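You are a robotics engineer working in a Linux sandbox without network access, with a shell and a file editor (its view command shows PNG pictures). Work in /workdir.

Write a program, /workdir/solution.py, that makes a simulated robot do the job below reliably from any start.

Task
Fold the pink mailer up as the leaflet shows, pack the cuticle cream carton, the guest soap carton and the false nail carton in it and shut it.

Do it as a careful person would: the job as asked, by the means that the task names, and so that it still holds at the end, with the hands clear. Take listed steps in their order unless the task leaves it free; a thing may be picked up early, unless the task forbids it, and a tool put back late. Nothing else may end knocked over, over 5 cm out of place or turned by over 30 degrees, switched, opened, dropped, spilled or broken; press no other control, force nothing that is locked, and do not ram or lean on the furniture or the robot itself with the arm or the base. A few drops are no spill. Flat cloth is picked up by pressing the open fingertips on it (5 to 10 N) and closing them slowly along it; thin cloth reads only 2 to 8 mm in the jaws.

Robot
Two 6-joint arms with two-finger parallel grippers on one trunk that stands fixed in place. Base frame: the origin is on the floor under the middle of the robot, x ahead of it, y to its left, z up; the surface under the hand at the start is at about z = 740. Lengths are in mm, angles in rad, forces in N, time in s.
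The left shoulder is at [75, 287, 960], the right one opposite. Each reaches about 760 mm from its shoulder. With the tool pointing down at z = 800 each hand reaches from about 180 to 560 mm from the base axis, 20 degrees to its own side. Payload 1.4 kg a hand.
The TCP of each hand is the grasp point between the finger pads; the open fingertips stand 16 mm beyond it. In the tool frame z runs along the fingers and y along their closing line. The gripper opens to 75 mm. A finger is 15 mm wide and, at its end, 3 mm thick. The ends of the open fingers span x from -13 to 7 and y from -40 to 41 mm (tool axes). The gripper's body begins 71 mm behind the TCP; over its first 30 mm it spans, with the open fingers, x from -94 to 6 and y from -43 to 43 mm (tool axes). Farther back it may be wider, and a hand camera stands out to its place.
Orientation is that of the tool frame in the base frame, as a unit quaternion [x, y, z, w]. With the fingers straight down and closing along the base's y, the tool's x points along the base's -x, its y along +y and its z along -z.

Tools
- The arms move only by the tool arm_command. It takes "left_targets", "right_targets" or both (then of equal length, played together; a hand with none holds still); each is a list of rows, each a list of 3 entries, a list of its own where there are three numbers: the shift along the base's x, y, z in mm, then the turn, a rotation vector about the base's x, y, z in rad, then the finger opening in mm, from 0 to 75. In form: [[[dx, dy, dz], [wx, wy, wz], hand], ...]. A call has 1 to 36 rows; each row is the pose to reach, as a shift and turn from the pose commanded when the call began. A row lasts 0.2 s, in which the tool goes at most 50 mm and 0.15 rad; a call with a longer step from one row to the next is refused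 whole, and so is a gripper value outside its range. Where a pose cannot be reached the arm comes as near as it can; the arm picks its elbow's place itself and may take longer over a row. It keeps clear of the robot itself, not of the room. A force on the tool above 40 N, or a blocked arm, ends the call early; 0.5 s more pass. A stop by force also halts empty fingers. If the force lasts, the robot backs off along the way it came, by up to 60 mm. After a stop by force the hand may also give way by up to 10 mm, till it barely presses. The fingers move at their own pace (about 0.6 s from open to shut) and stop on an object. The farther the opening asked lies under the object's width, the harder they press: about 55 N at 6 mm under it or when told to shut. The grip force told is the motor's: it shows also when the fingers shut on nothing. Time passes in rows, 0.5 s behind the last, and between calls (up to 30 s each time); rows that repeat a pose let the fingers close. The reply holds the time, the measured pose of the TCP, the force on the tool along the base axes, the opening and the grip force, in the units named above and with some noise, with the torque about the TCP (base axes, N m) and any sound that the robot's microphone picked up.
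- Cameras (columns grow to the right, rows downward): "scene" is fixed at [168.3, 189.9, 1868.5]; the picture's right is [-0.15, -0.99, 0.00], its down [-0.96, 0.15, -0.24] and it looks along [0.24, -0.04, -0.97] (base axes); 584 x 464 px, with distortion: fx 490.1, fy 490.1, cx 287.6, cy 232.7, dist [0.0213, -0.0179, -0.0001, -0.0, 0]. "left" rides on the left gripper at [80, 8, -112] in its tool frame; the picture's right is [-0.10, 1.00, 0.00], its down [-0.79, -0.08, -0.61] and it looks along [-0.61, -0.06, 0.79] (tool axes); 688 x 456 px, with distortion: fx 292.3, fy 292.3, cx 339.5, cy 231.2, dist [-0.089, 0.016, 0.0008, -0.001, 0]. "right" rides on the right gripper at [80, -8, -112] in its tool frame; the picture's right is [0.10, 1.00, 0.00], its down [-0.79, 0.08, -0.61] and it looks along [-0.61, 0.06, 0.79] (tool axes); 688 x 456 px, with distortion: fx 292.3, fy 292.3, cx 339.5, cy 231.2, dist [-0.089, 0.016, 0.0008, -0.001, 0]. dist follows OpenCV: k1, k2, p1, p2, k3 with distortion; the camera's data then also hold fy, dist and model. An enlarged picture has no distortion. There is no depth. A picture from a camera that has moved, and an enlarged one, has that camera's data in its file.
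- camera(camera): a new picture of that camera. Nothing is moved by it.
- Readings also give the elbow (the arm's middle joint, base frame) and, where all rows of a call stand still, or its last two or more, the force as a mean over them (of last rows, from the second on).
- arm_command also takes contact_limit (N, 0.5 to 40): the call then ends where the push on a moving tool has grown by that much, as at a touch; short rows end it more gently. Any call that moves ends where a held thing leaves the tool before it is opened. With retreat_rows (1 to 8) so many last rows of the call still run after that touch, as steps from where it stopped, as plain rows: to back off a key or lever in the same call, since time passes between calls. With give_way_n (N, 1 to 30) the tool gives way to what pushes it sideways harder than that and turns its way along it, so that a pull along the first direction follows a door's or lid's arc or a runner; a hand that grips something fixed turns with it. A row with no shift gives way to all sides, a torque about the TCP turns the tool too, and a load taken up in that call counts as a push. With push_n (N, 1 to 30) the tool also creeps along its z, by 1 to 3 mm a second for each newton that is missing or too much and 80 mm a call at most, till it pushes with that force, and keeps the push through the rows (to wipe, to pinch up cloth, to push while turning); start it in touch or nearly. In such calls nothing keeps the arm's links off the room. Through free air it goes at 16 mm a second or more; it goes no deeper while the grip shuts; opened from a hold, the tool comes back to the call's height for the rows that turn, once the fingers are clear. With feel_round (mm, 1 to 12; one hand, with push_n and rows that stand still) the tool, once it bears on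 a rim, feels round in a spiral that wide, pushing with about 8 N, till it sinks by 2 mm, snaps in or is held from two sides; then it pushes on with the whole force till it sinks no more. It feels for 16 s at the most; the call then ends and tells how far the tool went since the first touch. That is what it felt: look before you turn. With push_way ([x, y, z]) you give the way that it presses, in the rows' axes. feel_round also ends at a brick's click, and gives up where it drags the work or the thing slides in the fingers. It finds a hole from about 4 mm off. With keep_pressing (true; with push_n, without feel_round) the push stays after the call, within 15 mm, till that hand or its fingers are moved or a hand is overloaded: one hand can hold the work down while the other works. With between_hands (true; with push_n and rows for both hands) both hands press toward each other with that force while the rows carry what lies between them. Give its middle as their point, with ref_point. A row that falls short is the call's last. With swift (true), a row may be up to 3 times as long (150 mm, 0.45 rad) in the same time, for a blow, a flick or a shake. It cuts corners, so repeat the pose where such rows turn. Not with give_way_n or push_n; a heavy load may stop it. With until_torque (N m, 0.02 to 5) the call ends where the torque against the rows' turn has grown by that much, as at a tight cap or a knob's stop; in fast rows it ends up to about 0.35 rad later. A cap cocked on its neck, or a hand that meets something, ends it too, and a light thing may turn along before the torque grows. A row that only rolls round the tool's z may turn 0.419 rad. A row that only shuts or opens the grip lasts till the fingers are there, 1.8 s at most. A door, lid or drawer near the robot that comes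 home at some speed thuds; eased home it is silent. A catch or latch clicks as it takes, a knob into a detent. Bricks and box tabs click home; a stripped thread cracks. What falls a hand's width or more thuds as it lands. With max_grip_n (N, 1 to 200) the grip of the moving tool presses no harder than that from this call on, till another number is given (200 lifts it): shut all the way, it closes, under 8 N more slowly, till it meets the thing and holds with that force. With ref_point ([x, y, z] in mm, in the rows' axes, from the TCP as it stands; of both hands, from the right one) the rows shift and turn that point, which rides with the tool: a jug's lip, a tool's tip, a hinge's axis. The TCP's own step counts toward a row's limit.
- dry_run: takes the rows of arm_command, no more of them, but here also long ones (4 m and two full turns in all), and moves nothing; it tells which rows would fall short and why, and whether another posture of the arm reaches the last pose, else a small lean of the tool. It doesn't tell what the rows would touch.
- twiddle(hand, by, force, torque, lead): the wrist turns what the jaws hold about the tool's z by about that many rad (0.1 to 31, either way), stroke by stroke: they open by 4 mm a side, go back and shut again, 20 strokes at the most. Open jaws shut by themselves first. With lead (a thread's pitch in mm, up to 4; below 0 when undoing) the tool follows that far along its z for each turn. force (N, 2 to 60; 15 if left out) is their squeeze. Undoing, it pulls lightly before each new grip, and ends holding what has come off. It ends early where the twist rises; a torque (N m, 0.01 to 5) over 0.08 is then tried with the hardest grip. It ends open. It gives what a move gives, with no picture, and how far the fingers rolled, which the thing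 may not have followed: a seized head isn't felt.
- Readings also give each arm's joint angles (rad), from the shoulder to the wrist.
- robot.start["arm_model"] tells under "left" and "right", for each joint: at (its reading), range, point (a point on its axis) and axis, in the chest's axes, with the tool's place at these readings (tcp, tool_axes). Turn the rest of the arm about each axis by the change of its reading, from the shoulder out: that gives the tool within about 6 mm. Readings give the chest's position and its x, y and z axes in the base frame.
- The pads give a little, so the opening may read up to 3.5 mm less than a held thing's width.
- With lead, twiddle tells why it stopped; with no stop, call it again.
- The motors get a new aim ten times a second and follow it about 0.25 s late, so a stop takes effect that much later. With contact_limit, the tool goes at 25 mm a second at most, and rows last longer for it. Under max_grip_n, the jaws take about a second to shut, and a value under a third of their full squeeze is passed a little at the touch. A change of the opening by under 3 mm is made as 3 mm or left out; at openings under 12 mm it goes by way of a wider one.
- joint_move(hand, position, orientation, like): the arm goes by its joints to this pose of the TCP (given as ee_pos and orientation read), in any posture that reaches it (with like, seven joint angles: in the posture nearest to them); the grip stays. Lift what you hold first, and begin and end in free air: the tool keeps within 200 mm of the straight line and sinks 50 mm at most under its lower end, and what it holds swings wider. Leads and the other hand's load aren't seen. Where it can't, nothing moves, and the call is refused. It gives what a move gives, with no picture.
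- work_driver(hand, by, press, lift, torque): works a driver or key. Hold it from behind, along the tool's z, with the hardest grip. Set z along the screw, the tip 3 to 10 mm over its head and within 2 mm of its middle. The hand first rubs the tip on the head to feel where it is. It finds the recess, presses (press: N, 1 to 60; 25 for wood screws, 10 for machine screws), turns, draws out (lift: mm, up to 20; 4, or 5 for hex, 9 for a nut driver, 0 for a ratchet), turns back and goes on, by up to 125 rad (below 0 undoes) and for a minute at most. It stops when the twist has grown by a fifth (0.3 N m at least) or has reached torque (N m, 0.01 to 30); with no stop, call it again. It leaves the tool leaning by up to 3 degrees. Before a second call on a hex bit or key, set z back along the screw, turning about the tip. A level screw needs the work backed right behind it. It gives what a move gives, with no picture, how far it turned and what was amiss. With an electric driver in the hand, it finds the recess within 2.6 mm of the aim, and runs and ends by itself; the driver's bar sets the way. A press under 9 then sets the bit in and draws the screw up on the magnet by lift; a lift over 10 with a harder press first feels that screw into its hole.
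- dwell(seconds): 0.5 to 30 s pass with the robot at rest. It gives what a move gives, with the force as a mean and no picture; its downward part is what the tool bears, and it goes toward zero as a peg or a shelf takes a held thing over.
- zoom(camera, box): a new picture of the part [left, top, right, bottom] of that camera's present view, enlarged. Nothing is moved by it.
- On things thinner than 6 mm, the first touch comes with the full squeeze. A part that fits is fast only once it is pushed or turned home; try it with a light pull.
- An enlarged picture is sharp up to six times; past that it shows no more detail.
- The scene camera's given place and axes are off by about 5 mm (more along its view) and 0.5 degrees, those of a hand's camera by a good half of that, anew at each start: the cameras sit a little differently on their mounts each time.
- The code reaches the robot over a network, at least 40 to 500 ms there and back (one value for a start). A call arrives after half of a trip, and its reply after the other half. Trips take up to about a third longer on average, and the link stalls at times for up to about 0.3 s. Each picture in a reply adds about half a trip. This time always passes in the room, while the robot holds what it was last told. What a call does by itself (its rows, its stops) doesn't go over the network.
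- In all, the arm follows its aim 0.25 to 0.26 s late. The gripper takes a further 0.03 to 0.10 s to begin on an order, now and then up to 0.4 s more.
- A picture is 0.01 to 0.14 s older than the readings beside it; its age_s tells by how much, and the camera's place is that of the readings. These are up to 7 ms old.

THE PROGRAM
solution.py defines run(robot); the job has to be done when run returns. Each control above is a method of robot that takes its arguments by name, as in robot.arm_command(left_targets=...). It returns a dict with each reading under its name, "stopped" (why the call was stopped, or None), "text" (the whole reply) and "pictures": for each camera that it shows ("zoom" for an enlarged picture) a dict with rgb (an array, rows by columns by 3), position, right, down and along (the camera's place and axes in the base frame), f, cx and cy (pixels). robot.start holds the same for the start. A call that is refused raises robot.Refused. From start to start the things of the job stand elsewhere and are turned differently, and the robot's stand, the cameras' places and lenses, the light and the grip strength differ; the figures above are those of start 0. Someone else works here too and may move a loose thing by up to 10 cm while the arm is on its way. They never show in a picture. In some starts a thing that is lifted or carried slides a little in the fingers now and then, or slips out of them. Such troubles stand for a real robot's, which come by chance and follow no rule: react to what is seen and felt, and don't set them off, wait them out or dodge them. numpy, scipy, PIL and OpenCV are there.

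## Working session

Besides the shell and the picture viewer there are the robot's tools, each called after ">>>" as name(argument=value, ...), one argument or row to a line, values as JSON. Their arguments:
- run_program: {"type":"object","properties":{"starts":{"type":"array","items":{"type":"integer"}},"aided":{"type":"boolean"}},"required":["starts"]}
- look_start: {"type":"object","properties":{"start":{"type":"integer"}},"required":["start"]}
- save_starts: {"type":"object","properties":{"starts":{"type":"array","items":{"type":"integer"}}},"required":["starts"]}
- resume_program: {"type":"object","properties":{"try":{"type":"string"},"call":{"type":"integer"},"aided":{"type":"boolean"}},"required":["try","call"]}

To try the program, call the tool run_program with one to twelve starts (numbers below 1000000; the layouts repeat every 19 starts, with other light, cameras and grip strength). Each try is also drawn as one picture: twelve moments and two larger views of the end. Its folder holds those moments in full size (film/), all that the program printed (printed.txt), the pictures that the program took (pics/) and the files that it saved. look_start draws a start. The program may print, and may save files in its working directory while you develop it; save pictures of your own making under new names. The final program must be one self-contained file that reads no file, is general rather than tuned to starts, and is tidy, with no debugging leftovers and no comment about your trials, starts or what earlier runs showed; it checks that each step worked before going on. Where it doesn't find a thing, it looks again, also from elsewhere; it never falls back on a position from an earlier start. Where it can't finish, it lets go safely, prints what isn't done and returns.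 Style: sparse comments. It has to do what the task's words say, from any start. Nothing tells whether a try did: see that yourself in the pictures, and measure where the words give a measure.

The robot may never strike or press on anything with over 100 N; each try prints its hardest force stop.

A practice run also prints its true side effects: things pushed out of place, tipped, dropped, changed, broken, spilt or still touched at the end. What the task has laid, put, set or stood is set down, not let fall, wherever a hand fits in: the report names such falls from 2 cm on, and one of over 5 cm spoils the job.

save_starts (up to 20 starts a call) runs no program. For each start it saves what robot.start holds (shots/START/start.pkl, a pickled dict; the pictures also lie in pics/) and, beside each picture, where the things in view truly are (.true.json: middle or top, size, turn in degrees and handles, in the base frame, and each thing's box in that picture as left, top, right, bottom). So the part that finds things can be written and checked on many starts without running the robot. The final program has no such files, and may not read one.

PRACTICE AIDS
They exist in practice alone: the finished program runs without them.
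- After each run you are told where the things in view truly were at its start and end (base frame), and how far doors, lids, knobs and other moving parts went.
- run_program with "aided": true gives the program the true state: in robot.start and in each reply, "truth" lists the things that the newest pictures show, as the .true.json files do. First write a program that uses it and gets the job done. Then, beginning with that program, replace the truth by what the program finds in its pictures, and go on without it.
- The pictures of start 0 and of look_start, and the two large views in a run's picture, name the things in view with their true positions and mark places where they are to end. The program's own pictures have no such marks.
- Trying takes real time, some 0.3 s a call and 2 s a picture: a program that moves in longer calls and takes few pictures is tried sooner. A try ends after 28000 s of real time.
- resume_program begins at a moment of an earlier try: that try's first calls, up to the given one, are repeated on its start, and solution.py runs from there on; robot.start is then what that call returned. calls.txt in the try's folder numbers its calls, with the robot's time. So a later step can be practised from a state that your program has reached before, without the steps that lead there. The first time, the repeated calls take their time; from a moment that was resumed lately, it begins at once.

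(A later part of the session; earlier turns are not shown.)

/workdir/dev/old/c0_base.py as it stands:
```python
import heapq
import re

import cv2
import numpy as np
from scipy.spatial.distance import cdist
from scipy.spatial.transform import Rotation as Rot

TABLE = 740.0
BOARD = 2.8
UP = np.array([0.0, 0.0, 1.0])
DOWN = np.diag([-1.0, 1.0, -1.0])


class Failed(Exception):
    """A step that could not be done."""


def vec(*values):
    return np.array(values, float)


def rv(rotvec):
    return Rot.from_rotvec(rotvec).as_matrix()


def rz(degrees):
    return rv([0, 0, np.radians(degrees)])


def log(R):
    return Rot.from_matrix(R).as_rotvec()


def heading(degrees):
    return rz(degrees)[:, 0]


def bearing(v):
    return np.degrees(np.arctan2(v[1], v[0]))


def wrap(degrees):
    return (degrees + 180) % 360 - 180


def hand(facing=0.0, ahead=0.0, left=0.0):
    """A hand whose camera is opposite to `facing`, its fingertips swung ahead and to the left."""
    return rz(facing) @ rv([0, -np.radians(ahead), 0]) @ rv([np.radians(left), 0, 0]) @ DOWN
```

View /workdir/tmp/a.png

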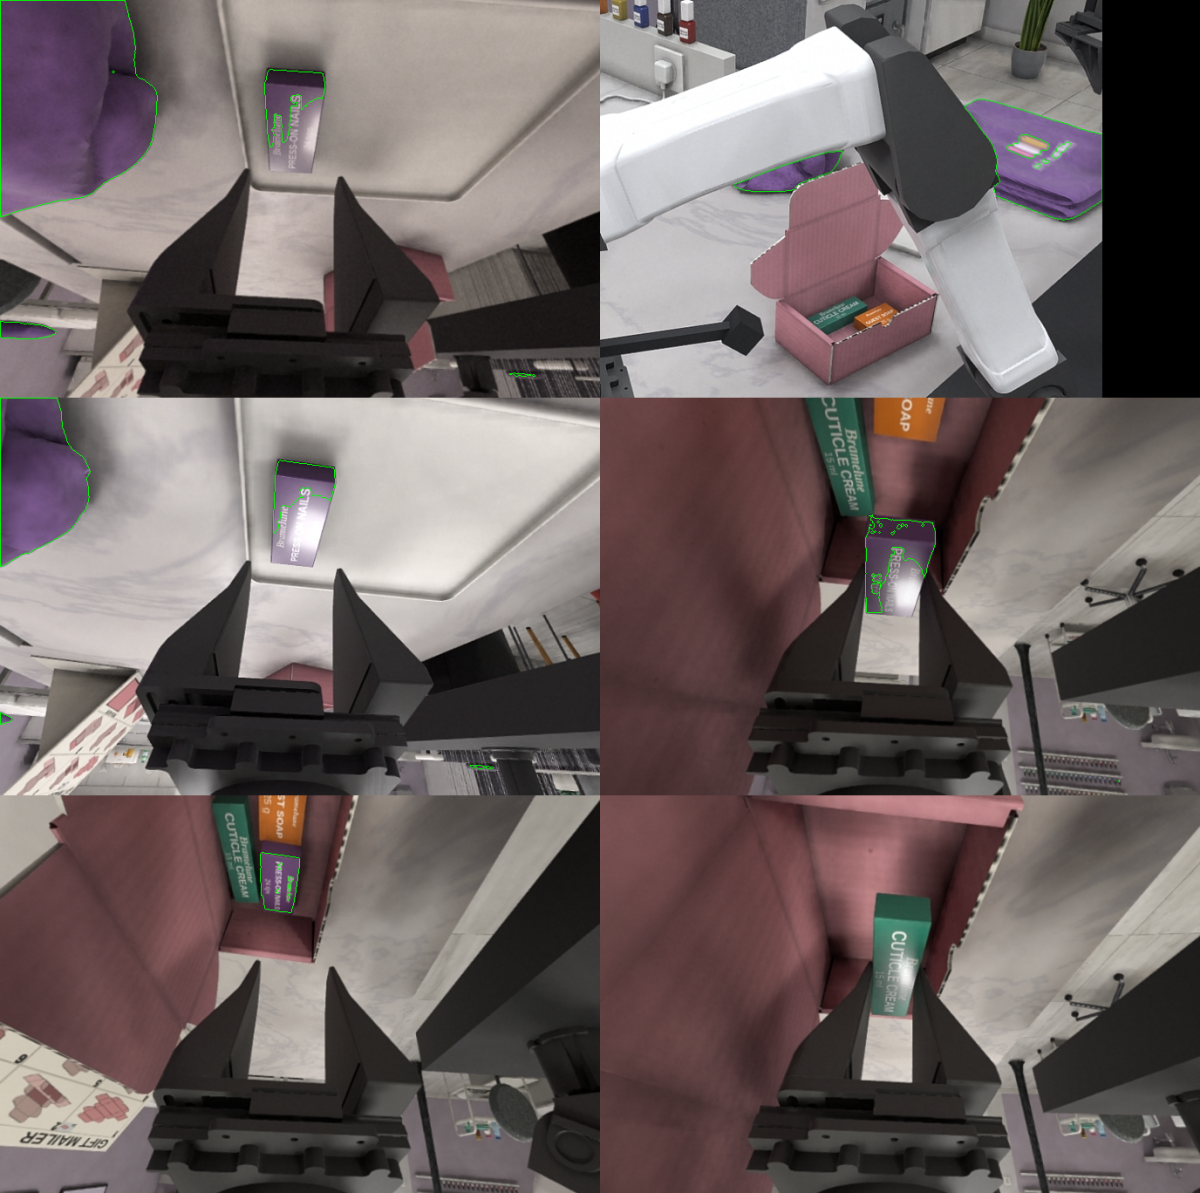

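```bash
cd /workdir; wc -l dev/c*.py; cat dev/c0_base.py dev/c1_arm.py
```

```text
   76 dev/c0_base.py
  266 dev/c1_arm.py
  202 dev/c2_blank.py
  252 dev/c3_world.py
   86 dev/c4_room.py
   72 dev/c5_carton.py
  342 dev/c6_bench.py
  152 dev/c7_strokes.py
  472 dev/c8_job.py
 1920 total
"""Folds the pink mailer, packs the three cartons in it and shuts it."""
import heapq
import re
from contextlib import contextmanager, suppress
from itertools import product

import cv2
import numpy as np
from scipy.spatial.distance import cdist
from scipy.spatial.transform import Rotation as Rot

TABLE = 740.0
BOARD = 2.8
X, Y, UP = np.eye(3)
DOWN = np.diag([-1.0, 1.0, -1.0])
SIDE = {1: 'L', -1: 'R'}


class Failed(Exception):
    """A step that could not be done."""


class Blocked(Failed):
    """A move that the robot cut short."""


def vec(*values):
    return np.array(values, float)


def norm(v):
    return np.linalg.norm(v, axis=-1)


def unit(v):
    return v / (norm(v)[..., None] + 1e-9)


def turn(axis, degrees):
    return Rot.from_rotvec(axis * np.radians(degrees)).as_matrix()


def rv(rotvec):
    return Rot.from_rotvec(rotvec).as_matrix()


def log(R):
    return Rot.from_matrix(R).as_rotvec()


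def rz(degrees):
    c, s = np.cos(np.radians(degrees)), np.sin(np.radians(degrees))
    return np.array([[c, -s, 0], [s, c, 0], [0, 0, 1]])


def heading(degrees):
    return rz(degrees)[:, 0]


def bearing(v):
    return np.degrees(np.arctan2(v[1], v[0]))


def wrap(degrees):
    return (degrees + 180) % 360 - 180


def ramp(value, start, end):
    return float(np.clip((value - start) / (end - start), 0, 1))


def aimed(facing=0.0, ahead=0.0, left=0.0):
    """A hand whose camera is opposite to `facing`, its fingertips swung ahead and to the left."""
    return rz(facing) @ turn(Y, -ahead) @ turn(X, left) @ DOWN


class Chain:
    """An arm's kinematics in closed form: a swivel, three pitch joints, a wrist swing and a roll."""

    def __init__(self, model, chest):
        joints = [0, 1, 3, 4, 5, 6]
        at, limits, point, axis = (np.array(model[k], float)[joints] for k in ('at', 'range', 'point', 'axis'))
        point, tcp = point + chest, np.add(model['tcp'], chest)
        R = Rot.from_matrix(np.transpose(model['tool_axes'])).as_matrix()
        self.foot = point[0] * (1, 1, 0)
        swivel = bearing(axis[1]) - 90
        radial = heading(swivel)
        wrist = point[5] + axis[5] * ((point[4] - point[5]) @ axis[5])
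        self.tool = (tcp - wrist) @ R
        wrist_angles = Rot.from_matrix(rz(-swivel) @ R @ DOWN).as_euler('YXZ')
        plane = [(p - self.foot) @ radial - 1j * p[2] for p in (*point[1:4], wrist)]
        self.shoulder, self.links = plane[0], np.diff(plane)
        self.links[2] *= np.exp(-1j * wrist_angles[0])
        self.bend = np.angle(self.links[1] / self.links[0])
        self.zero = vec(np.radians(swivel), 0, 0, *wrist_angles)
        sign = np.sign([axis[0, 2], 1, 1, 1, axis[4] @ radial, -axis[5] @ R[:, 2]])
        self.limits = np.sort(self.zero[:, None] + sign[:, None] * (limits - at[:, None]), axis=1)
        self.limits[2] = 0.3 - self.bend, 2.98 - at[2]

    def fk(self, q):
        """Tool position and rotation, and a point on and the direction of each joint axis."""
        pitch = np.cumsum(q[1:4])
        plane = self.shoulder + np.cumsum([0, *(self.links * np.exp(1j * pitch))])
        swivel = rz(np.degrees(q[0]))
        points = self.foot + np.outer(plane.real, swivel[:, 0]) - np.outer(plane.imag, UP)
        R = swivel @ Rot.from_euler('YXZ', [pitch[2], q[4], q[5]]).as_matrix() @ DOWN
        swing = swivel[:, 0] * np.cos(pitch[2]) - UP * np.sin(pitch[2])
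        axes = np.array([UP, *[swivel[:, 1]] * 3, swing, -R[:, 2]])
        return points[3] + R @ self.tool, R, np.array([self.foot, *points, points[3]]), axes

    def ik(self, p, R):
        wrist = p - R @ self.tool - self.foot
        swivel = bearing(wrist)
        pitch, swing, roll = Rot.from_matrix(rz(-swivel) @ R @ DOWN).as_euler('YXZ')
        span = np.hypot(*wrist[:2]) - 1j * wrist[2] - self.shoulder - self.links[2] * np.exp(1j * pitch)
        a, b = abs(self.links[:2])
        elbow = np.arccos(np.clip((abs(span) ** 2 - a * a - b * b) / (2 * a * b), -1, 1)) - self.bend
        upper = np.angle(span / (self.links[0] + self.links[1] * np.exp(1j * elbow)))
        return vec(np.radians(swivel), upper, elbow, pitch - upper - elbow, swing, roll)

    def slack(self, q):
        return np.minimum(q - self.limits[:, 0], self.limits[:, 1] - q)


class Pose:
    """Where a fingertip is to be: finger 0 is the middle, +1 and -1 the pads on either side."""

    def __init__(self, tip, R, grip=0.0, finger=0, force=(0, 0, 0), squeeze=0.0):
        self.tip, self.R, self.grip, self.finger = np.array(tip, float), R, grip, finger
        self.force, self.squeeze = np.array(force, float), squeeze

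    @property
    def offset(self):
        return vec(0, self.finger * self.grip / 2, 18)

    @property
    def tcp(self):
        return self.tip - self.R @ self.offset

    def resting(self):
        """Raised so that the fingertip's lowest corner is at the height given for the tip."""
        sides = [self.finger * 3, 0] if self.finger else [-3 - self.grip / 2, 3 + self.grip / 2]
        return self.but(-UP * min(self.R[2] @ (x, y, 0) for x in (-4, 6) for y in sides))

    def but(self, shift=(0, 0, 0), **changes):
        return Pose(**{**vars(self), 'tip': self.tip + shift, **changes})

    def toward(self, other, share):
        def mix(a, b):
            return a + (b - a) * share
        return Pose(mix(self.tip, other.tip), rv(log(other.R @ self.R.T) * share) @ self.R,
                    mix(self.grip, other.grip), mix(self.finger, other.finger), mix(self.force, other.force),
                    other.squeeze)


class Arm:
    """One arm with the errors of its readings: joint zeros, sag, the base's place and the camera's."""

    GIVE = 1e-3 / vec(330, 330, 330, 17, 11.5, 11.5)
    FLEX = 1e-3 / 1100
    FRICTION = np.radians([0.12, 0.15, 0.15, 0.33, 0.33, 0.4])
    PLAY = np.radians(0.08)
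    SPREAD = np.r_[np.radians([1, 1, 1, 2.5, 1.5, 2.5]), [1e-5] * 2, np.radians([0.8] * 3), [8] * 3,
                   np.radians([0.4] * 3), [2.5] * 3]

    def __init__(self, name, start):
        self.name = name
        self.chain = Chain(start['arm_model'][name], vec(*start['chest position']).round(-1))
        self.error = np.zeros(len(self.SPREAD))
        self.lead = np.zeros(6)
        self.read(start)
        self.let_rest()
        self.goal = self.now(Pose(UP, DOWN, self.opening))
        self.trail = []

    def read(self, reply):
        self.p = vec(*reply[self.name + '_ee_pos'])
        self.R = Rot.from_quat(reply[self.name + '_orientation']).as_matrix()
        self.opening = reply[self.name + '_opening']
        self.felt = vec(*reply[self.name + '_contact_force'])
        self.q = self.chain.ik(self.p, self.R)

    def let_rest(self):
        """The reading tells what the motors were last told, but for friction and for a push on the table."""
        pressing = Pose(UP, DOWN, force=-UP * self.felt[2] * (self.felt[2] > 6))
        self.told = self.chain.fk(self.q + self.lead + self.GIVE * self.torque(self.q, pressing))[:2]

    def levers(self, q):
        p, _, points, _ = self.chain.fk(q)
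        return (p - points[1:3]) @ heading(np.degrees(q[0])) - 300

    def true(self, q):
        q = q + self.error[:6] + self.PLAY * -self.lead / self.FRICTION
        q[1:3] += self.error[6:8] * self.levers(q)
        p, R = self.chain.fk(q)[:2]
        base, pivot = rv(self.error[8:11]), self.chain.foot + UP * 900
        return base @ (p - pivot) + pivot + self.error[11:14], base @ R

    def twists(self, eye, eye_axes):
        """How each error turns and shifts the hand's camera."""
        _, _, points, axes = self.chain.fk(self.q)
        turn = np.r_[axes, axes[1:3] * self.levers(self.q)[:, None], np.eye(3), np.zeros((3, 3)),
                     eye_axes.T, np.zeros((3, 3))]
        about = np.r_[points, points[1:3], [self.chain.foot + UP * 900] * 6, [eye] * 6]
        shift = np.cross(about, turn)
        shift[11:14], shift[17:20] = np.eye(3), eye_axes.T
        return np.c_[turn, shift]

    def eye(self, p, R):
        """The true place of the camera that is read at p, R."""
        tcp, tool = self.true(self.q - self.FLEX * self.torque(self.q, self.goal))
        fix = tool @ self.R.T
        return tcp + fix @ (p - self.p + R @ self.error[17:20]), fix @ R @ rv(self.error[14:17])

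    def now(self, like=None):
        """The true present pose, told by the same fingertip as the goal."""
        like = like or self.goal
        p, R = self.true(self.q - self.FLEX * self.torque(self.q, like))
        return like.but(tip=p + R @ like.offset, R=R, force=(0, 0, 0))

    def torque(self, q, pose):
        p, R, points, axes = self.chain.fk(q)
        return np.cross(axes, p + R @ pose.offset - points) @ pose.force

    def joints(self, pose):
        p, R = pose.tcp, pose.R
        for _ in range(3):
            q = self.chain.ik(p, R)
            true_p, true_R = self.true(q)
            p, R = p + pose.tcp - true_p, pose.R @ true_R.T @ R
        return self.chain.ik(p, R)

    def reaches(self, *poses, slack=0.03):
        return all(self.chain.slack(self.joints(pose)).min() > slack for pose in poses)

    def leaned(self, pose):
        """The pose with the fingers swung outward as far as it takes to reach it."""
        axis = np.cross(heading(bearing(pose.tip - self.chain.foot)), UP)
        for lean in range(0, 65, 3):
            tried = pose.but(R=turn(axis, lean) @ pose.R)
            if self.chain.slack(self.joints(tried))[:4].min() > 0.05:
                return tried
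        return pose

    def rows(self, poses):
        """Rows that lead the soft joints through the poses, ahead by their friction and the force."""
        out = []
        (p0, R0), before = self.told, self.joints(self.goal)
        for pose in poses:
            q = self.joints(pose)
            self.lead = np.clip(self.lead + 3 * (q - before), -self.FRICTION, self.FRICTION)
            before = q
            p, R = self.told = self.chain.fk(q + self.lead + (self.GIVE + self.FLEX) * self.torque(q, pose))[:2]
            out.append([(p - p0).tolist(), log(R @ R0.T).tolist(), float(np.clip(pose.grip - pose.squeeze, 0, 75))])
        self.goal = poses[-1]
        return out


class Arms:
    """Both arms, moved in true coordinates."""

    def __init__(self, robot):
        self.robot = robot
        self.left, self.right = self.both = Arm('left', robot.start), Arm('right', robot.start)
        self.clicks = 0

    def call(self, control, **arguments):
        try:
            reply = getattr(self.robot, control)(**arguments)
        except self.robot.Refused as refusal:
            raise Failed(f'the robot refused: {refusal}') from None
        if 'left_ee_pos' in reply:
            for arm in self.both:
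                arm.read(reply)
        self.clicks += len(re.findall(r'heard.*click', reply['text']))
        return reply

    def move(self, paths, speed=35.0, **options):
        """Plays {arm: poses}, speed in mm a row."""
        steps = {}
        for arm, path in paths.items():
            steps[arm] = []
            for at, pose in zip([arm.goal, *path], path):
                n = int(np.ceil(max(norm(pose.tcp - at.tcp) / speed, norm(pose.force - at.force) / 3, 0.5,
                                    norm(log(pose.R @ at.R.T)) / min(0.11, 0.015 * speed))))
                steps[arm] += [at.toward(pose, (i + 1) / n) for i in range(n)]
            if not arm.reaches(*steps[arm], slack=0):
                raise Failed(f'the {arm.name} hand cannot reach {path[-1].tip.round()}')
        count = max(map(len, steps.values()))
        first = 0
        while first < count:
            rows = range(first, min(count, first + 36))
            parts = {arm: [poses[min(i, len(poses) - 1)] for i in rows] for arm, poses in steps.items()}
            before = [(arm.told, arm.goal) for arm in parts]
            try:
                targets = {arm.name + '_targets': arm.rows(part) for arm, part in parts.items()}
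                reply = self.call('arm_command', **targets, **options)
            except Failed:
                for arm, state in zip(parts, before):
                    arm.told, arm.goal = state
                raise
            stop = reply['stopped'] or ('out of reach' if 'out of reach' in reply['text'] else '')
            row = re.search(r'row (\d+)', stop)
            played = int(row[1]) if row else len(rows)
            for arm, part in parts.items():
                arm.trail += part[:played]
            first += played
            if stop:
                self.take_up(steps)
                if 'left the tool' not in stop:
                    raise Blocked(stop)
                first = min(first, count - 1)

    def take_up(self, moving):
        """After a stop both arms rest where they are, so a hand that was pressing has to be told again."""
        for arm in self.both:
            arm.let_rest()
            if arm in moving:
                arm.goal = arm.now()
        for arm in self.both:
            if arm.goal.force.any():
                pressing, arm.goal = arm.goal, arm.goal.but(force=(0, 0, 0))
                self.move({arm: [pressing]})

    def swing(self, ways):
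        """Takes the hands along {arm: stations} by turning each joint evenly."""
        paths = {arm: [] for arm in ways}
        for arm, way in ways.items():
            arm.let_rest()
            arm.goal = arm.now()
            for start, end in zip([arm.goal, *way], way):
                a, b = arm.joints(start), arm.joints(end)
                for share in np.linspace(0, 1, int(abs(b - a).max() / 0.09) + 2)[1:]:
                    (p, R), pose = arm.true(a + share * (b - a)), start.toward(end, share)
                    paths[arm].append(pose.but(tip=p + R @ pose.offset, R=R))
                paths[arm].append(end)
            paths[arm].append(way[-1])
        self.move(paths, 45)
        for arm in ways:
            arm.trail = [arm.goal]
```

```bash
cd /workdir; cat dev/c8_job.py
```

```text
class Job(Bench):
    """Each step names its next action from what was last seen, or None once it is done."""

    def __init__(self, robot):
        super().__init__(robot)
        self.steps = [('measuring the mailer', 'next_measure'),
                      ('standing up the back wall', 'next_back'),
                      ('standing up the front wall', 'next_front'),
                      ('folding the left side', 'next_side', 1),
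                      ('folding the right side', 'next_side', -1),
                      *((f'packing the {carton.name}', 'next_pack', i) for i, carton in enumerate(self.cartons)),
                      ('folding the wings and shutting the lid', 'next_shut')]
        self.tries, self.attempt = {}, 0
        self.measured, self.locked = False, set()

    def work(self):
        self.arms.swing({hand.arm: [hand.home] for hand in (self.left, self.right)})
        while self.steps:
            self.advance()

    def advance(self):
        _, choice, *arguments = self.steps[0]
        action = getattr(self, choice)(*arguments)
        if not action:
            return self.steps.pop(0)
        self.attempt = self.tries[action] = self.tries.get(action, -1) + 1
        if self.attempt > 3:
            raise Failed(f'{action[0].__name__.replace("_", " ")} failed four times')
        try:
            action[0](*action[1:])
        except Failed as trouble:
            print(f'Trying again: {trouble}.')
            self.recover()

    def clear(self):
        """Lets go of everything and takes both hands away."""
        for hand in sorted((self.left, self.right), key=lambda hand: hand.holding):
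            for step in (hand.free if hand.holding else hand.back_out, hand.park):
                try:
                    step()
                except Failed:
                    hand.pinching = False

    def recover(self):
        self.clear()
        if self.measured:
            loose = [name for name in BLANK.index if self.spread(name)]
            self.doubt(12, **dict.fromkeys(loose, 15))
            for hand in (self.left, self.right):
                try:
                    self.survey(hand)
                    hand.park()
                except Failed:
                    self.clear()

    def next_measure(self):
        return None if self.measured else (self.measure,)

    def measure(self):
        self.forget()
        if not self.find():
            raise Failed('the flat mailer cannot be found')
        self.find_cartons()
        self.calibrate(self.left, [((30, 0, 200), (0, 0, 0)), ((30, 30, 110), (-50, 10, 0)),
                                   ((20, 0, 100), (40, 10, 0)), ((30, -60, 80), (-20, 10, 30))])
        self.lay(self.flat_site(), 7, 3)
        self.calibrate(self.left, [((60, 0, 90), (0, 25, -25)), ((30, -60, 80), (-20, 10, 30)),
                                   ((-30, 0, 70), (-80, 0, 20)), ((0, 60, 70), (70, 0, -20)),
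                                   ((80, 0, 70), (-10, 20, 0)), ((10, 70, 80), (-15, 25, -48))])
        self.calibrate(self.right, [((20, -150, 150), (60, 15, 0)), ((20, -90, 100), (30, 20, 25)),
                                    ((0, -80, 100), (100, 28, -20)), ((20, -20, 90), (70, 42, 0)),
                                    ((0, -120, 70), (0, 5, 30)), ((20, -60, 80), (135, 15, -38)),
                                    ((10, -90, 80), (15, 28, 50))])
        self.freeze()
        self.measured = True

    def flat_site(self):
        return self.clear_of_tray(345, 260, -15, 238)

    def hold_flap(self):
        self.lay(self.flat_site())
        self.right.hold(Pose((0, -187, BOARD), aimed(90, 35), 75), 24)
        self.fix(floor=0)

    def next_back(self):
        if self['back'] < 20:
            return (self.peel_front if self['front'] < 8 else self.tip_floor),
        if self['back'] < 83:
            return (self.swing_back if self['back'] < 58 else self.force_back),

    def peel_front(self):
        self.lay(self.flat_site())
        with self.folding(self.left, 6, dict(front=13)):
            peel(self.left, Arc((-51.5, -45), -X, 62.1), 1, (20, 36), 6, 10)

    def tip_floor(self):
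        """Creases the back wall by lifting the floor against it, for the lid's far edge is out of reach."""
        self.lay(self.flat_site())
        self.right.hold(Pose((97, -55, BOARD), aimed(100, 42)), 24)
        self.expect(1, floor=self['back'])
        arc, down = Arc((51.5, -45), -X, 162, 380), Arc((51.5, -60), -X, 55)
        start = max(4.5, np.degrees(np.arcsin((self.on('front', -113.6, 0)[2] - BOARD / 2) / arc.radius)))
        with self.folding(self.left, 10, dict(back=32, floor=0), 8, front=5, lid=1):
            sweep(self.left, arc, 1, start, 88, 22, ((0, 60), (3, 10)), ((20, 50), (75, 14)), 3 + self.attempt / 2, 12)
            self.left.move(self.left.goal.but(Y * 60 + UP * 50))
            self.left.park()
            self.right.leave(UP * 70)
            self.right.move(*(Pose(down.at(a, 0, 0), aimed(90, 40)) for a in (70, 45, 30, 15, 8)), speed=12)
            self.right.leave(UP * 40)

    def swing_back(self):
        self.hold_flap()
        with self.folding(self.left, 10, dict(back=68), lid=4, wingL=3, bearL=5, bearR=5):
            sweep(self.left, Arc((51.5, 100), X, 149, 280), -1, self['back'] + 0.6 * self['lid'], 142, 65,
                  ((30, 90), (0, 5)), ((40, 80), (75, 30)), 1.5, 20, 13)

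    def force_back(self):
        """The fingertip bends the back wall over while the gripper's body bears the lid along."""
        def pose(angle, newtons):
            tip = arc.at(max(angle, 122), 0, 4)
            if angle < 122:
                tip[0] = max(51.5 + (tip[2] + up) / np.tan(np.radians(angle)) + half
                             for up, half in ((0, 4), (89, 54), (160, 48)))
            return Pose(tip, aimed(90, -10), force=arc.way(angle + 90) * newtons)

        self.hold_flap()
        hand, arc, start = self.left, Arc((51.5, 15), X, 52), min(self['back'], 76)
        with self.folding(hand, 8, dict(back=90, bearL=-38, bearR=-38), 4, lid=3, wingL=2):
            hand.approach(pose(start - 4, 0).but(Y * 170))
            hand.move(pose(start - 4, 0))
            hand.move(*(pose(a, 3 * ramp(a, start, 122)) for a in np.linspace(start, 122, 10)), speed=12)
            overbend(hand, pose, ((140, 8), (150, 14), (157, 18), (162, 20), (166, 20), (169, 20)))
            hand.leave(vec(10, 0, 50), vec(10, 180, 50), speed=35)

    def next_front(self):
        if self['front'] < 83:
            return (self.peel_front if self['front'] < 7 else self.force_front),

    def force_front(self):
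        def pose(angle, newtons):
            return Pose(arc.at(angle, 11), arc.aimed(1, np.interp(angle, (80, 140), (10, 20))), 28, 1,
                        arc.way(angle + 90) * newtons)

        self.hold_flap()
        hand, arc = self.left, Arc((-51.5, -55), -X, 62.1, 300)
        with self.folding(hand, 8, dict(front=88, fearL=-35, fearR=-35), 4):
            sweep(hand, arc, 1, self['front'], 142, 142, ((20, 90, 170), (3, 12, 20)), ((30, 70), (75, 28)), 3.9, 11)
            overbend(hand, pose, ((150, 8), (156, 12), (161, 14), (165, 14), (168, 14)))
            hand.leave(UP * 50 - X * 8)

    def steady(self, s, site=(355, 235, 15), lean=0):
        """Has one hand hold the mailer for work on a side; gives the other hand."""
        if s < 0:
            self.carry(self.clear_of_tray(*site, 238))
            return self.right
        self.lay(self.flat_site(), 30, 8)
        self.right.hold(Pose((-15, -54, BOARD), aimed(90, 39)), 27)
        self.right.move(self.right.goal.but(R=aimed(90, 39, lean)), speed=3)
        self.right.bear()
        self.doubt(back=3, front=1)
        return self.left

    def next_side(self, s):
        outer, top, inner = (self[name + SIDE[s]] for name in ('outer', 'top', 'inner'))
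        if s in self.locked:
            return None
        if outer > 8:
            return (self.lock_side if outer > 30 else self.raise_side), s
        for wall in ('back', 'front')[::s]:
            if self[wall[0] + 'ear' + SIDE[s]] < (79 if s > 0 else 74):
                return self.tuck_ear, s, wall
        if s > 0 and self['front'] < 85.5:
            return self.right_front,
        if s > 0 and self['back'] < 85.5:
            return self.right_back,
        return (self.peel_side if inner + top < 5 else self.raise_side), s

    def tuck_ear(self, s, wall):
        """Pushes an ear in from behind, nearly flat against its wall, so that it springs back square."""
        ear, end = wall[0] + 'ear' + SIDE[s], 1 if wall == 'back' else -1

        def aim(angle):
            if wall == 'back':
                return rz(s * 30 * ramp(angle, 60, 150)) @ turn(-s * X, 56) @ aimed(0, 23)
            if s > 0:
                return aimed(90, -30, 13 * ramp(angle, 120, 165))
            return aimed(*vec(-30, 22, 48) + ramp(angle, 40, 150) * vec(13, -22, 12))

        def pose(angle, share):
            def at(z):
                return self.on(ear, end * 71, s * (85 + np.interp(angle, (0, 40, 120, 160), (37, 33, 33, 36))), z,
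                               **{wall: lean - 4 * ramp(angle, 100, 160), ear: angle})
            tip = at(-6.5)
            if angle < 0:
                tip[1] = s * max(s * tip[1], 108)
            return Pose(tip, aim(angle), force=(at(1) - at(0)) * 2.6 * share)

        hand = self.steady(s, (355, 235, 15) if wall == 'back' else (398, 225, 28), 11.5 * end)
        lean, start, out = min(self[wall], 89) - 2, min(self[ear] - 19, 10), s * Y * 40
        first = pose(start, 0).but(X * end * 16)
        with self.folding(hand, 12, {ear: 88}, 2, **{wall: 5}):
            hand.approach(first.but(out * 1.2 + UP * 30))
            hand.move(first.but(out * 0.8), first.but(out * 0.4), first, first, speed=15)
            hand.settle()
            hand.track([pose(a, ramp(a, start + 14, start + 28)) for a in (*np.linspace(start, 164, 22), 164, 164)], 8)
            hand.move(*(pose(a, ramp(a, 90, 170)) for a in np.linspace(164, 70, 8)), pose(70, 0).but(out * 1.5),
                      speed=10)

    def right_front(self):
        hand, first = self.steady(1), Pose((-85, 50, 52), aimed(90, -15))
        with self.folding(hand, 4, dict(front=88), 1):
            hand.approach(first.but(UP * 40))
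            hand.move(first, first)
            hand.settle()
            hand.track([first.but(X * (d + 1.5 * self.attempt), force=X) for d in (18, 23, 25.5, 25.5)], 6, 1, 10)
            hand.move(first, first.but(Y * 40 + UP * 30), speed=12)

    def right_back(self):
        hand, first = self.steady(1), Pose((98, 108, 105), aimed(0, 15, -40))
        with self.folding(hand, 4, dict(back=88), 1, lid=1, wingL=2):
            hand.approach(first.but(Y * 70 + UP * 40))
            hand.move(first, first)
            hand.settle()
            hand.track([first.but(-X * (d + 2.5 * self.attempt)) for d in (13, 20, 25, 25)], 6, 1, 10)
            hand.move(first.but(-X * 15), first.but(vec(-15, 70, 40)), speed=8)

    def peel_side(self, s):
        hand = self.steady(s)
        with self.folding(hand, 5, {'inner' + SIDE[s]: 9}, 2):
            peel(hand, Arc((-20 if s > 0 else -12, s * 153), s * Y, 65.4), s, (22, 31), 4, 7, 22 if s > 0 else 28)

    def raise_side(self, s):
        hand, names = self.steady(s), [name + SIDE[s] for name in ('outer', 'top', 'inner')]
        with self.folding(hand, 6, dict(zip(names, (41, 2, 11))), 2):
            lift_side(hand, s, max(self[names[0]], 0), np.clip(self[names[1]] + self[names[2]], 6, 20))

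    def lock_side(self, s):
        hand, names = self.steady(s), [name + SIDE[s] for name in ('outer', 'top', 'inner')]
        clicks = self.arms.clicks
        with self.folding(hand, 4, dict(zip(names, (90, 94, 86))), 2, front=2, back=2):
            if self[names[0]] < 80:
                roll_side(hand, s, *(self[name] for name in names))
                self.seen[[3 + BLANK.index[name] for name in names]] = 52, 45, 58
            else:
                hand.approach(side_pose(s, (80, 85), 0, 29, 0))
            seat_side(hand, s)
        if (self.arms.clicks > clicks or self.attempt > 1) and self[names[0]] > 84:
            self.locked.add(s)
            self.fix(**dict(zip(names, (90, 94.5, 85.5))), **{end + 'ear' + SIDE[s]: 89.5 for end in 'fb'})

    def box_site(self):
        return self.clear_of_tray(345, 145, -10, 115)

    def packed(self, carton):
        return (abs(self.local(carton.p)[:2]) < (44, 66)).all()

    def next_pack(self, i):
        return None if self.packed(self.cartons[i]) else (self.pack, i)

    def grasp(self, carton):
        """A pose with the open fingers astride a lying carton."""
        tip = carton.p - UP * (carton.size[2] / 2 - 4.5)
        poses = [self.unplaced(Pose(tip, aimed(bearing(carton.R[:, 0]) + flip, ahead), carton.size[1:].max() + 16))
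                 for ahead in (20, 12, 4) for flip in (0, 180)]
        for pose in poses:
            placed = self.right.placed(pose)
            if self.right.reaches(pose, pose.but(UP * 45)) and Room(self.right).gaps(
                    self.right.arm.joints(placed), pose.grip)[[0, 2]].min() > -3:
                return self.unplaced(placed).resting()
        raise Failed(f'the {carton.name} cannot be grasped where it lies')

    def pick(self, carton):
        """Takes the carton up; gives its place and axes in the tool frame."""
        hand = self.right
        for _ in range(4):
            hand.go(self.grasp(carton).but(UP * 45))
            hand.settle()
            before = carton.p
            if not carton.locate(self.view('right')):
                self.seek(carton)
            elif norm(carton.p - before) < 15:
                break
        else:
            raise Failed(f'the {carton.name} does not stay in its place')
        pose = self.grasp(carton)
        hand.move(pose.but(UP * 25), pose.but(UP * 25))
        hand.settle()
        hand.move(pose, pose, speed=10)
        hand.move(*[pose.but(grip=0)] * 8, max_grip_n=10)
        if abs(hand.arm.opening - carton.size[2]) < abs(hand.arm.opening - carton.size[1]):
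            carton.size[1:] = carton.size[:0:-1].copy()
        if abs(hand.arm.opening + 1 - carton.size[1]) > 5:
            raise Failed(f'the grasp has missed the {carton.name}')
        at = hand.arm.now()
        hand.move(pose.but(UP * 40, grip=0), speed=20)
        along = unit(np.cross(at.R[:, 1], UP))
        axes = np.c_[along, at.R[:, 1], np.cross(along, at.R[:, 1])]
        return (carton.p - at.tip) @ at.R * (1, 0, 1), at.R.T @ axes

    def pack(self, i):
        hand, carton = self.right, self.cartons[i]
        if self.off(self.box_site(), 25, 8):
            self.carry(self.box_site())
        self.left.park()
        try:
            p, R = self.pick(carton)
            spot = Pose((-4, (0, -39, 33)[i], 85), aimed(90, 20))
            hand.go(spot, load=True)
            hand.settle()
            view, at = self.look(hand)[0], hand.arm.now()
            carton.p, carton.R = at.tip + at.R @ p, at.R @ R
            if hand.arm.opening < 10 or not carton.follow(view, held=True):
                raise Failed(f'the {carton.name} has slipped out')
            self.set_down(carton, spot, (carton.p - at.tip) @ at.R, at.R.T @ carton.R)
            if i == 0:
                self.shove(carton)
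        except Failed:
            self.put_back(carton)
            raise
        hand.go(Pose((-25, 0, 150), aimed(90, 12), 40))
        view = self.look(hand)[0]
        if not carton.follow(view) and not carton.locate(view):
            self.seek(carton)

    def set_down(self, carton, spot, p, R):
        """Lowers the held carton onto the floor at a spot, or onto what lies there."""
        corners = carton.corners(spot.R @ p, spot.R @ R)
        low, high = corners.min(0), corners.max(0)
        ground = BOARD
        for other in self.cartons:
            box = self.local(other.corners())
            gap = abs(box.mean(0) - spot.tip) - (np.ptp(box, axis=0) + high - low) / 2
            if other is not carton and gap[:2].max() < -4:
                ground = max(ground, box[:, 2].max())
        middle = (low + high) / 2
        down = spot.but(tip=(*(spot.tip - middle)[:2], ground + max(0.5 - low[2], 4)))
        hand = self.right
        hand.move(*[down.but(UP * 70)] * 2)
        hand.move(*[down.but(UP * 22)] * 2, speed=12)
        hand.settle()
        hand.move(down, down, speed=4)
        carton.p = self.point(vec(*spot.tip[:2], ground + carton.size[2] / 2))
        carton.R = rz(self.place[2] + 90)
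        down = down.but(grip=carton.size[1] + 6)
        hand.move(*[down] * 4, down.but(UP * 30), speed=10)

    def shove(self, carton):
        """Slides a carton against the back wall, where the fingers cannot set it down."""
        hand, half = self.right, carton.size[1] / 2
        first = Pose((-15 - half, 0, BOARD + 7), aimed(90, 25, 8))
        last = Pose((44 - 2 * half, 0, BOARD + 7), aimed(90, 25, -14))
        hand.move(*[hand.goal.but(grip=0)] * 2, first.but(UP * 25), first, speed=10)
        hand.track([first.toward(last, share) for share in (0.3, 0.6, 0.85, 1, 1)], 8, 1)
        hand.move(last.but(vec(-12, 0, 10)), Pose((-4, 0, 80), aimed(90, 25)), speed=20)
        carton.p = self.point(vec(49 - half, 0, BOARD + carton.size[2] / 2))

    def put_back(self, carton):
        """After a failed move, lowers a carton that is still held before letting go, and looks for it."""
        hand = self.right
        if hand.arm.goal.grip == 0 and hand.arm.opening > 10:
            at = hand.now().but(grip=0)
            try:
                hand.move(at.but(tip=(*at.tip[:2], 6)), speed=5, contact_limit=8)
            except Blocked:
                pass
            hand.move(*[hand.now().but(grip=hand.arm.opening + 8)] * 4)
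        hand.leave(UP * 70)
        hand.arm.trail = []
        self.seek(carton)

    def next_shut(self):
        if self['lid'] > 86:
            return None
        if self['wingR'] < 82:
            return self.fold_wing, -1
        if self['flap'] < 35:
            return self.fold_flap,
        return (self.fold_wing, 1) if self['wingL'] < 82 else (self.shut,)

    def hold_box(self, s):
        """Has one hand hold the box where it leaves the lid to the other; gives that one."""
        if s < 0 or self.off(self.box_site(), 25, 8):
            self.carry(self.box_site())
        if s > 0 and not self.right.pinching:
            self.left.park()
            self.right.pinch(Pose((-51.5, -5, 24), aimed(90, 25, 2), 22), 30, (0, 6))
            self.right.move(self.right.now().but(grip=0, force=(2, 0, -20)))
        return self.left if s > 0 else self.right

    def fold_wing(self, s):
        """Forks a wing, folds it and pinches it flat against the lid, so that it springs back square."""
        hand, wing, R = self.hold_box(s), 'wing' + SIDE[s], aimed(90, -47 if s > 0 else 66)

        def pose(angle):
            def at(z):
                give = (14 if s > 0 else 6) * np.interp(angle, (-10, 25, 70, 120), (0, 1, 1, 0))
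                return self.on(wing, 160.7, s * 111, z, lid=self['lid'] + give, **{wing: angle})
            return Pose(at(-4.5), R, 38, 1, (at(1) - at(0)) * 4 * ramp(angle, 0, 25))

        out = s * Y * 50
        with self.folding(hand, 10, {wing: 90}, 2, lid=5):
            hand.approach(pose(-25).but(out * 1.5 + UP * 30))
            hand.move(pose(-25).but(out), pose(-25), pose(-25), speed=15)
            hand.settle()
            for start, end in ((-10, 60), (70, 135)):
                hand.track([pose(a) for a in np.linspace(start, end, 8)], 8)
            flat = Pose(self.on('lid', 160.7, s * 45, 2), R)
            hand.move(flat.but(grip=24), *[flat] * 5, speed=5, max_grip_n=15)
            hand.move(flat.but(grip=22), flat.but(out * 0.3 - X * 8, grip=36), flat.but(out * 1.1 - X * 8, grip=38),
                      flat.but(out * 2.4, grip=38), speed=8)

    def fold_flap(self):
        """Pinches the tuck flap from the side and rolls it forward; the lid leans back as it does."""
        hand = self.hold_box(-1)

        def pose(angle, lid, grip=0, back=0, push=0.0):
            R = turn(-Y, angle + lid) @ aimed(90, 30)
            tip = self.on('flap', 246.2, -30, 0, flap=angle, lid=lid) - R[:, 2] * back
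            return Pose(tip, R, grip, 0, vec(4, 0, -1) * push)

        with self.folding(hand, 8, dict(flap=59, lid=-16), 2, wingR=3):
            hand.approach(pose(self['flap'], self['lid'], 50, 45).but(-Y * 40))
            start = vec(self['flap'], self['lid'])
            hand.move(pose(*start, 50, 45), pose(*start, 50), *[pose(*start)] * 7, speed=15, max_grip_n=25)
            hand.track([pose(a, lid, push=ramp(a, 0, 40)) for a, lid in np.linspace(start, (112, -40), 13)[1:]], 10, 3)
            hand.move(*(pose(a, lid, push=a > 70) for a, lid in np.linspace((112, -40), (62, -18), 6)),
                      *[pose(62, -18, 40)] * 3, pose(62, -18, 40, 50), speed=15)

    def shut(self):
        """With one finger on the flap and one on the lid, leads flap and wings in and presses the lid down."""
        def fork(lid, flap, share=1.0, gap=0):
            def at(panel, x, z):
                return self.on(panel, x, -10, z, lid=lid, flap=flap)
            R = turn(-Y, 34 * ramp(lid, 20, 70)) @ aimed(90, 34)
            tip, normal = at('flap', 244.2, -1.4 - 3 * ramp(flap + lid, 125, 90)), at('lid', 190, 1) - at('lid', 190, 0)
            grip = (tip - at('lid', 190, -1.4 - gap)) @ normal / (R[:, 1] @ normal)
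            push = 2.8 * normal * (gap == 0) + 3 * (at('flap', 230, 1) - at('flap', 230, 0))
            return Pose(tip, R, min(grip, 75), 1, share * push)

        def press(lid, newtons):
            def at(z):
                return self.on('lid', 184.2, -10, z, lid=lid)
            return Pose(at(-2.4), turn(-Y, 30 * ramp(lid, 76, 66)) @ aimed(90, 34), 38 + 14 * ramp(lid, 66, 72), -1,
                        (at(1) - at(0)) * newtons)

        if self.off(self.box_site(), 25, 8):
            self.carry(self.box_site())
        self.left.hold(Pose((-5, 86, 66), aimed(0, 12, -33)), 22)
        hand, lid, flap = self.right, self['lid'], self['flap']
        first = fork(lid, flap, 0, 8)
        with self.folding(hand, 4, dict(lid=90, flap=90), flap=10):
            hand.approach(first.but(-first.R[:, 2] * 35))
            hand.move(first, speed=10)
            hand.track([fork(lid + k * max(-lid, 0), flap + k * (112 - flap), k, 4) for k in np.linspace(0.15, 1, 6)], 8)
            way = (10, 115), (20, 116), (30, 117), (40, 118), (50, 118), (57, 118), (62, 117), (66, 115)
            for part in (way[:3], way[3:6], way[6:]):
                hand.track([fork(*angles) for angles in part if angles[0] > lid], 8, 1)
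            hand.move(press(67, 3), press(72, 3), press(76, 3), speed=5)
            hand.move(press(82, 3).resting(), press(88, 4).resting(), speed=5)
            hand.move(press(91, 10), press(91, 10), speed=5)
            hand.leave(UP * 10, vec(0, -100, 60), speed=8)
            self.left.park()
            self.seen[[3 + BLANK.index[name] for name in ('lid', 'flap')]] = 30, 60


def run(robot):
    job = Job(robot)
    try:
        job.work()
    except Failed as trouble:
        print(f'Stopped: {trouble}. Not done: {"; ".join(step[0] for step in job.steps)}.')
    job.clear()
```

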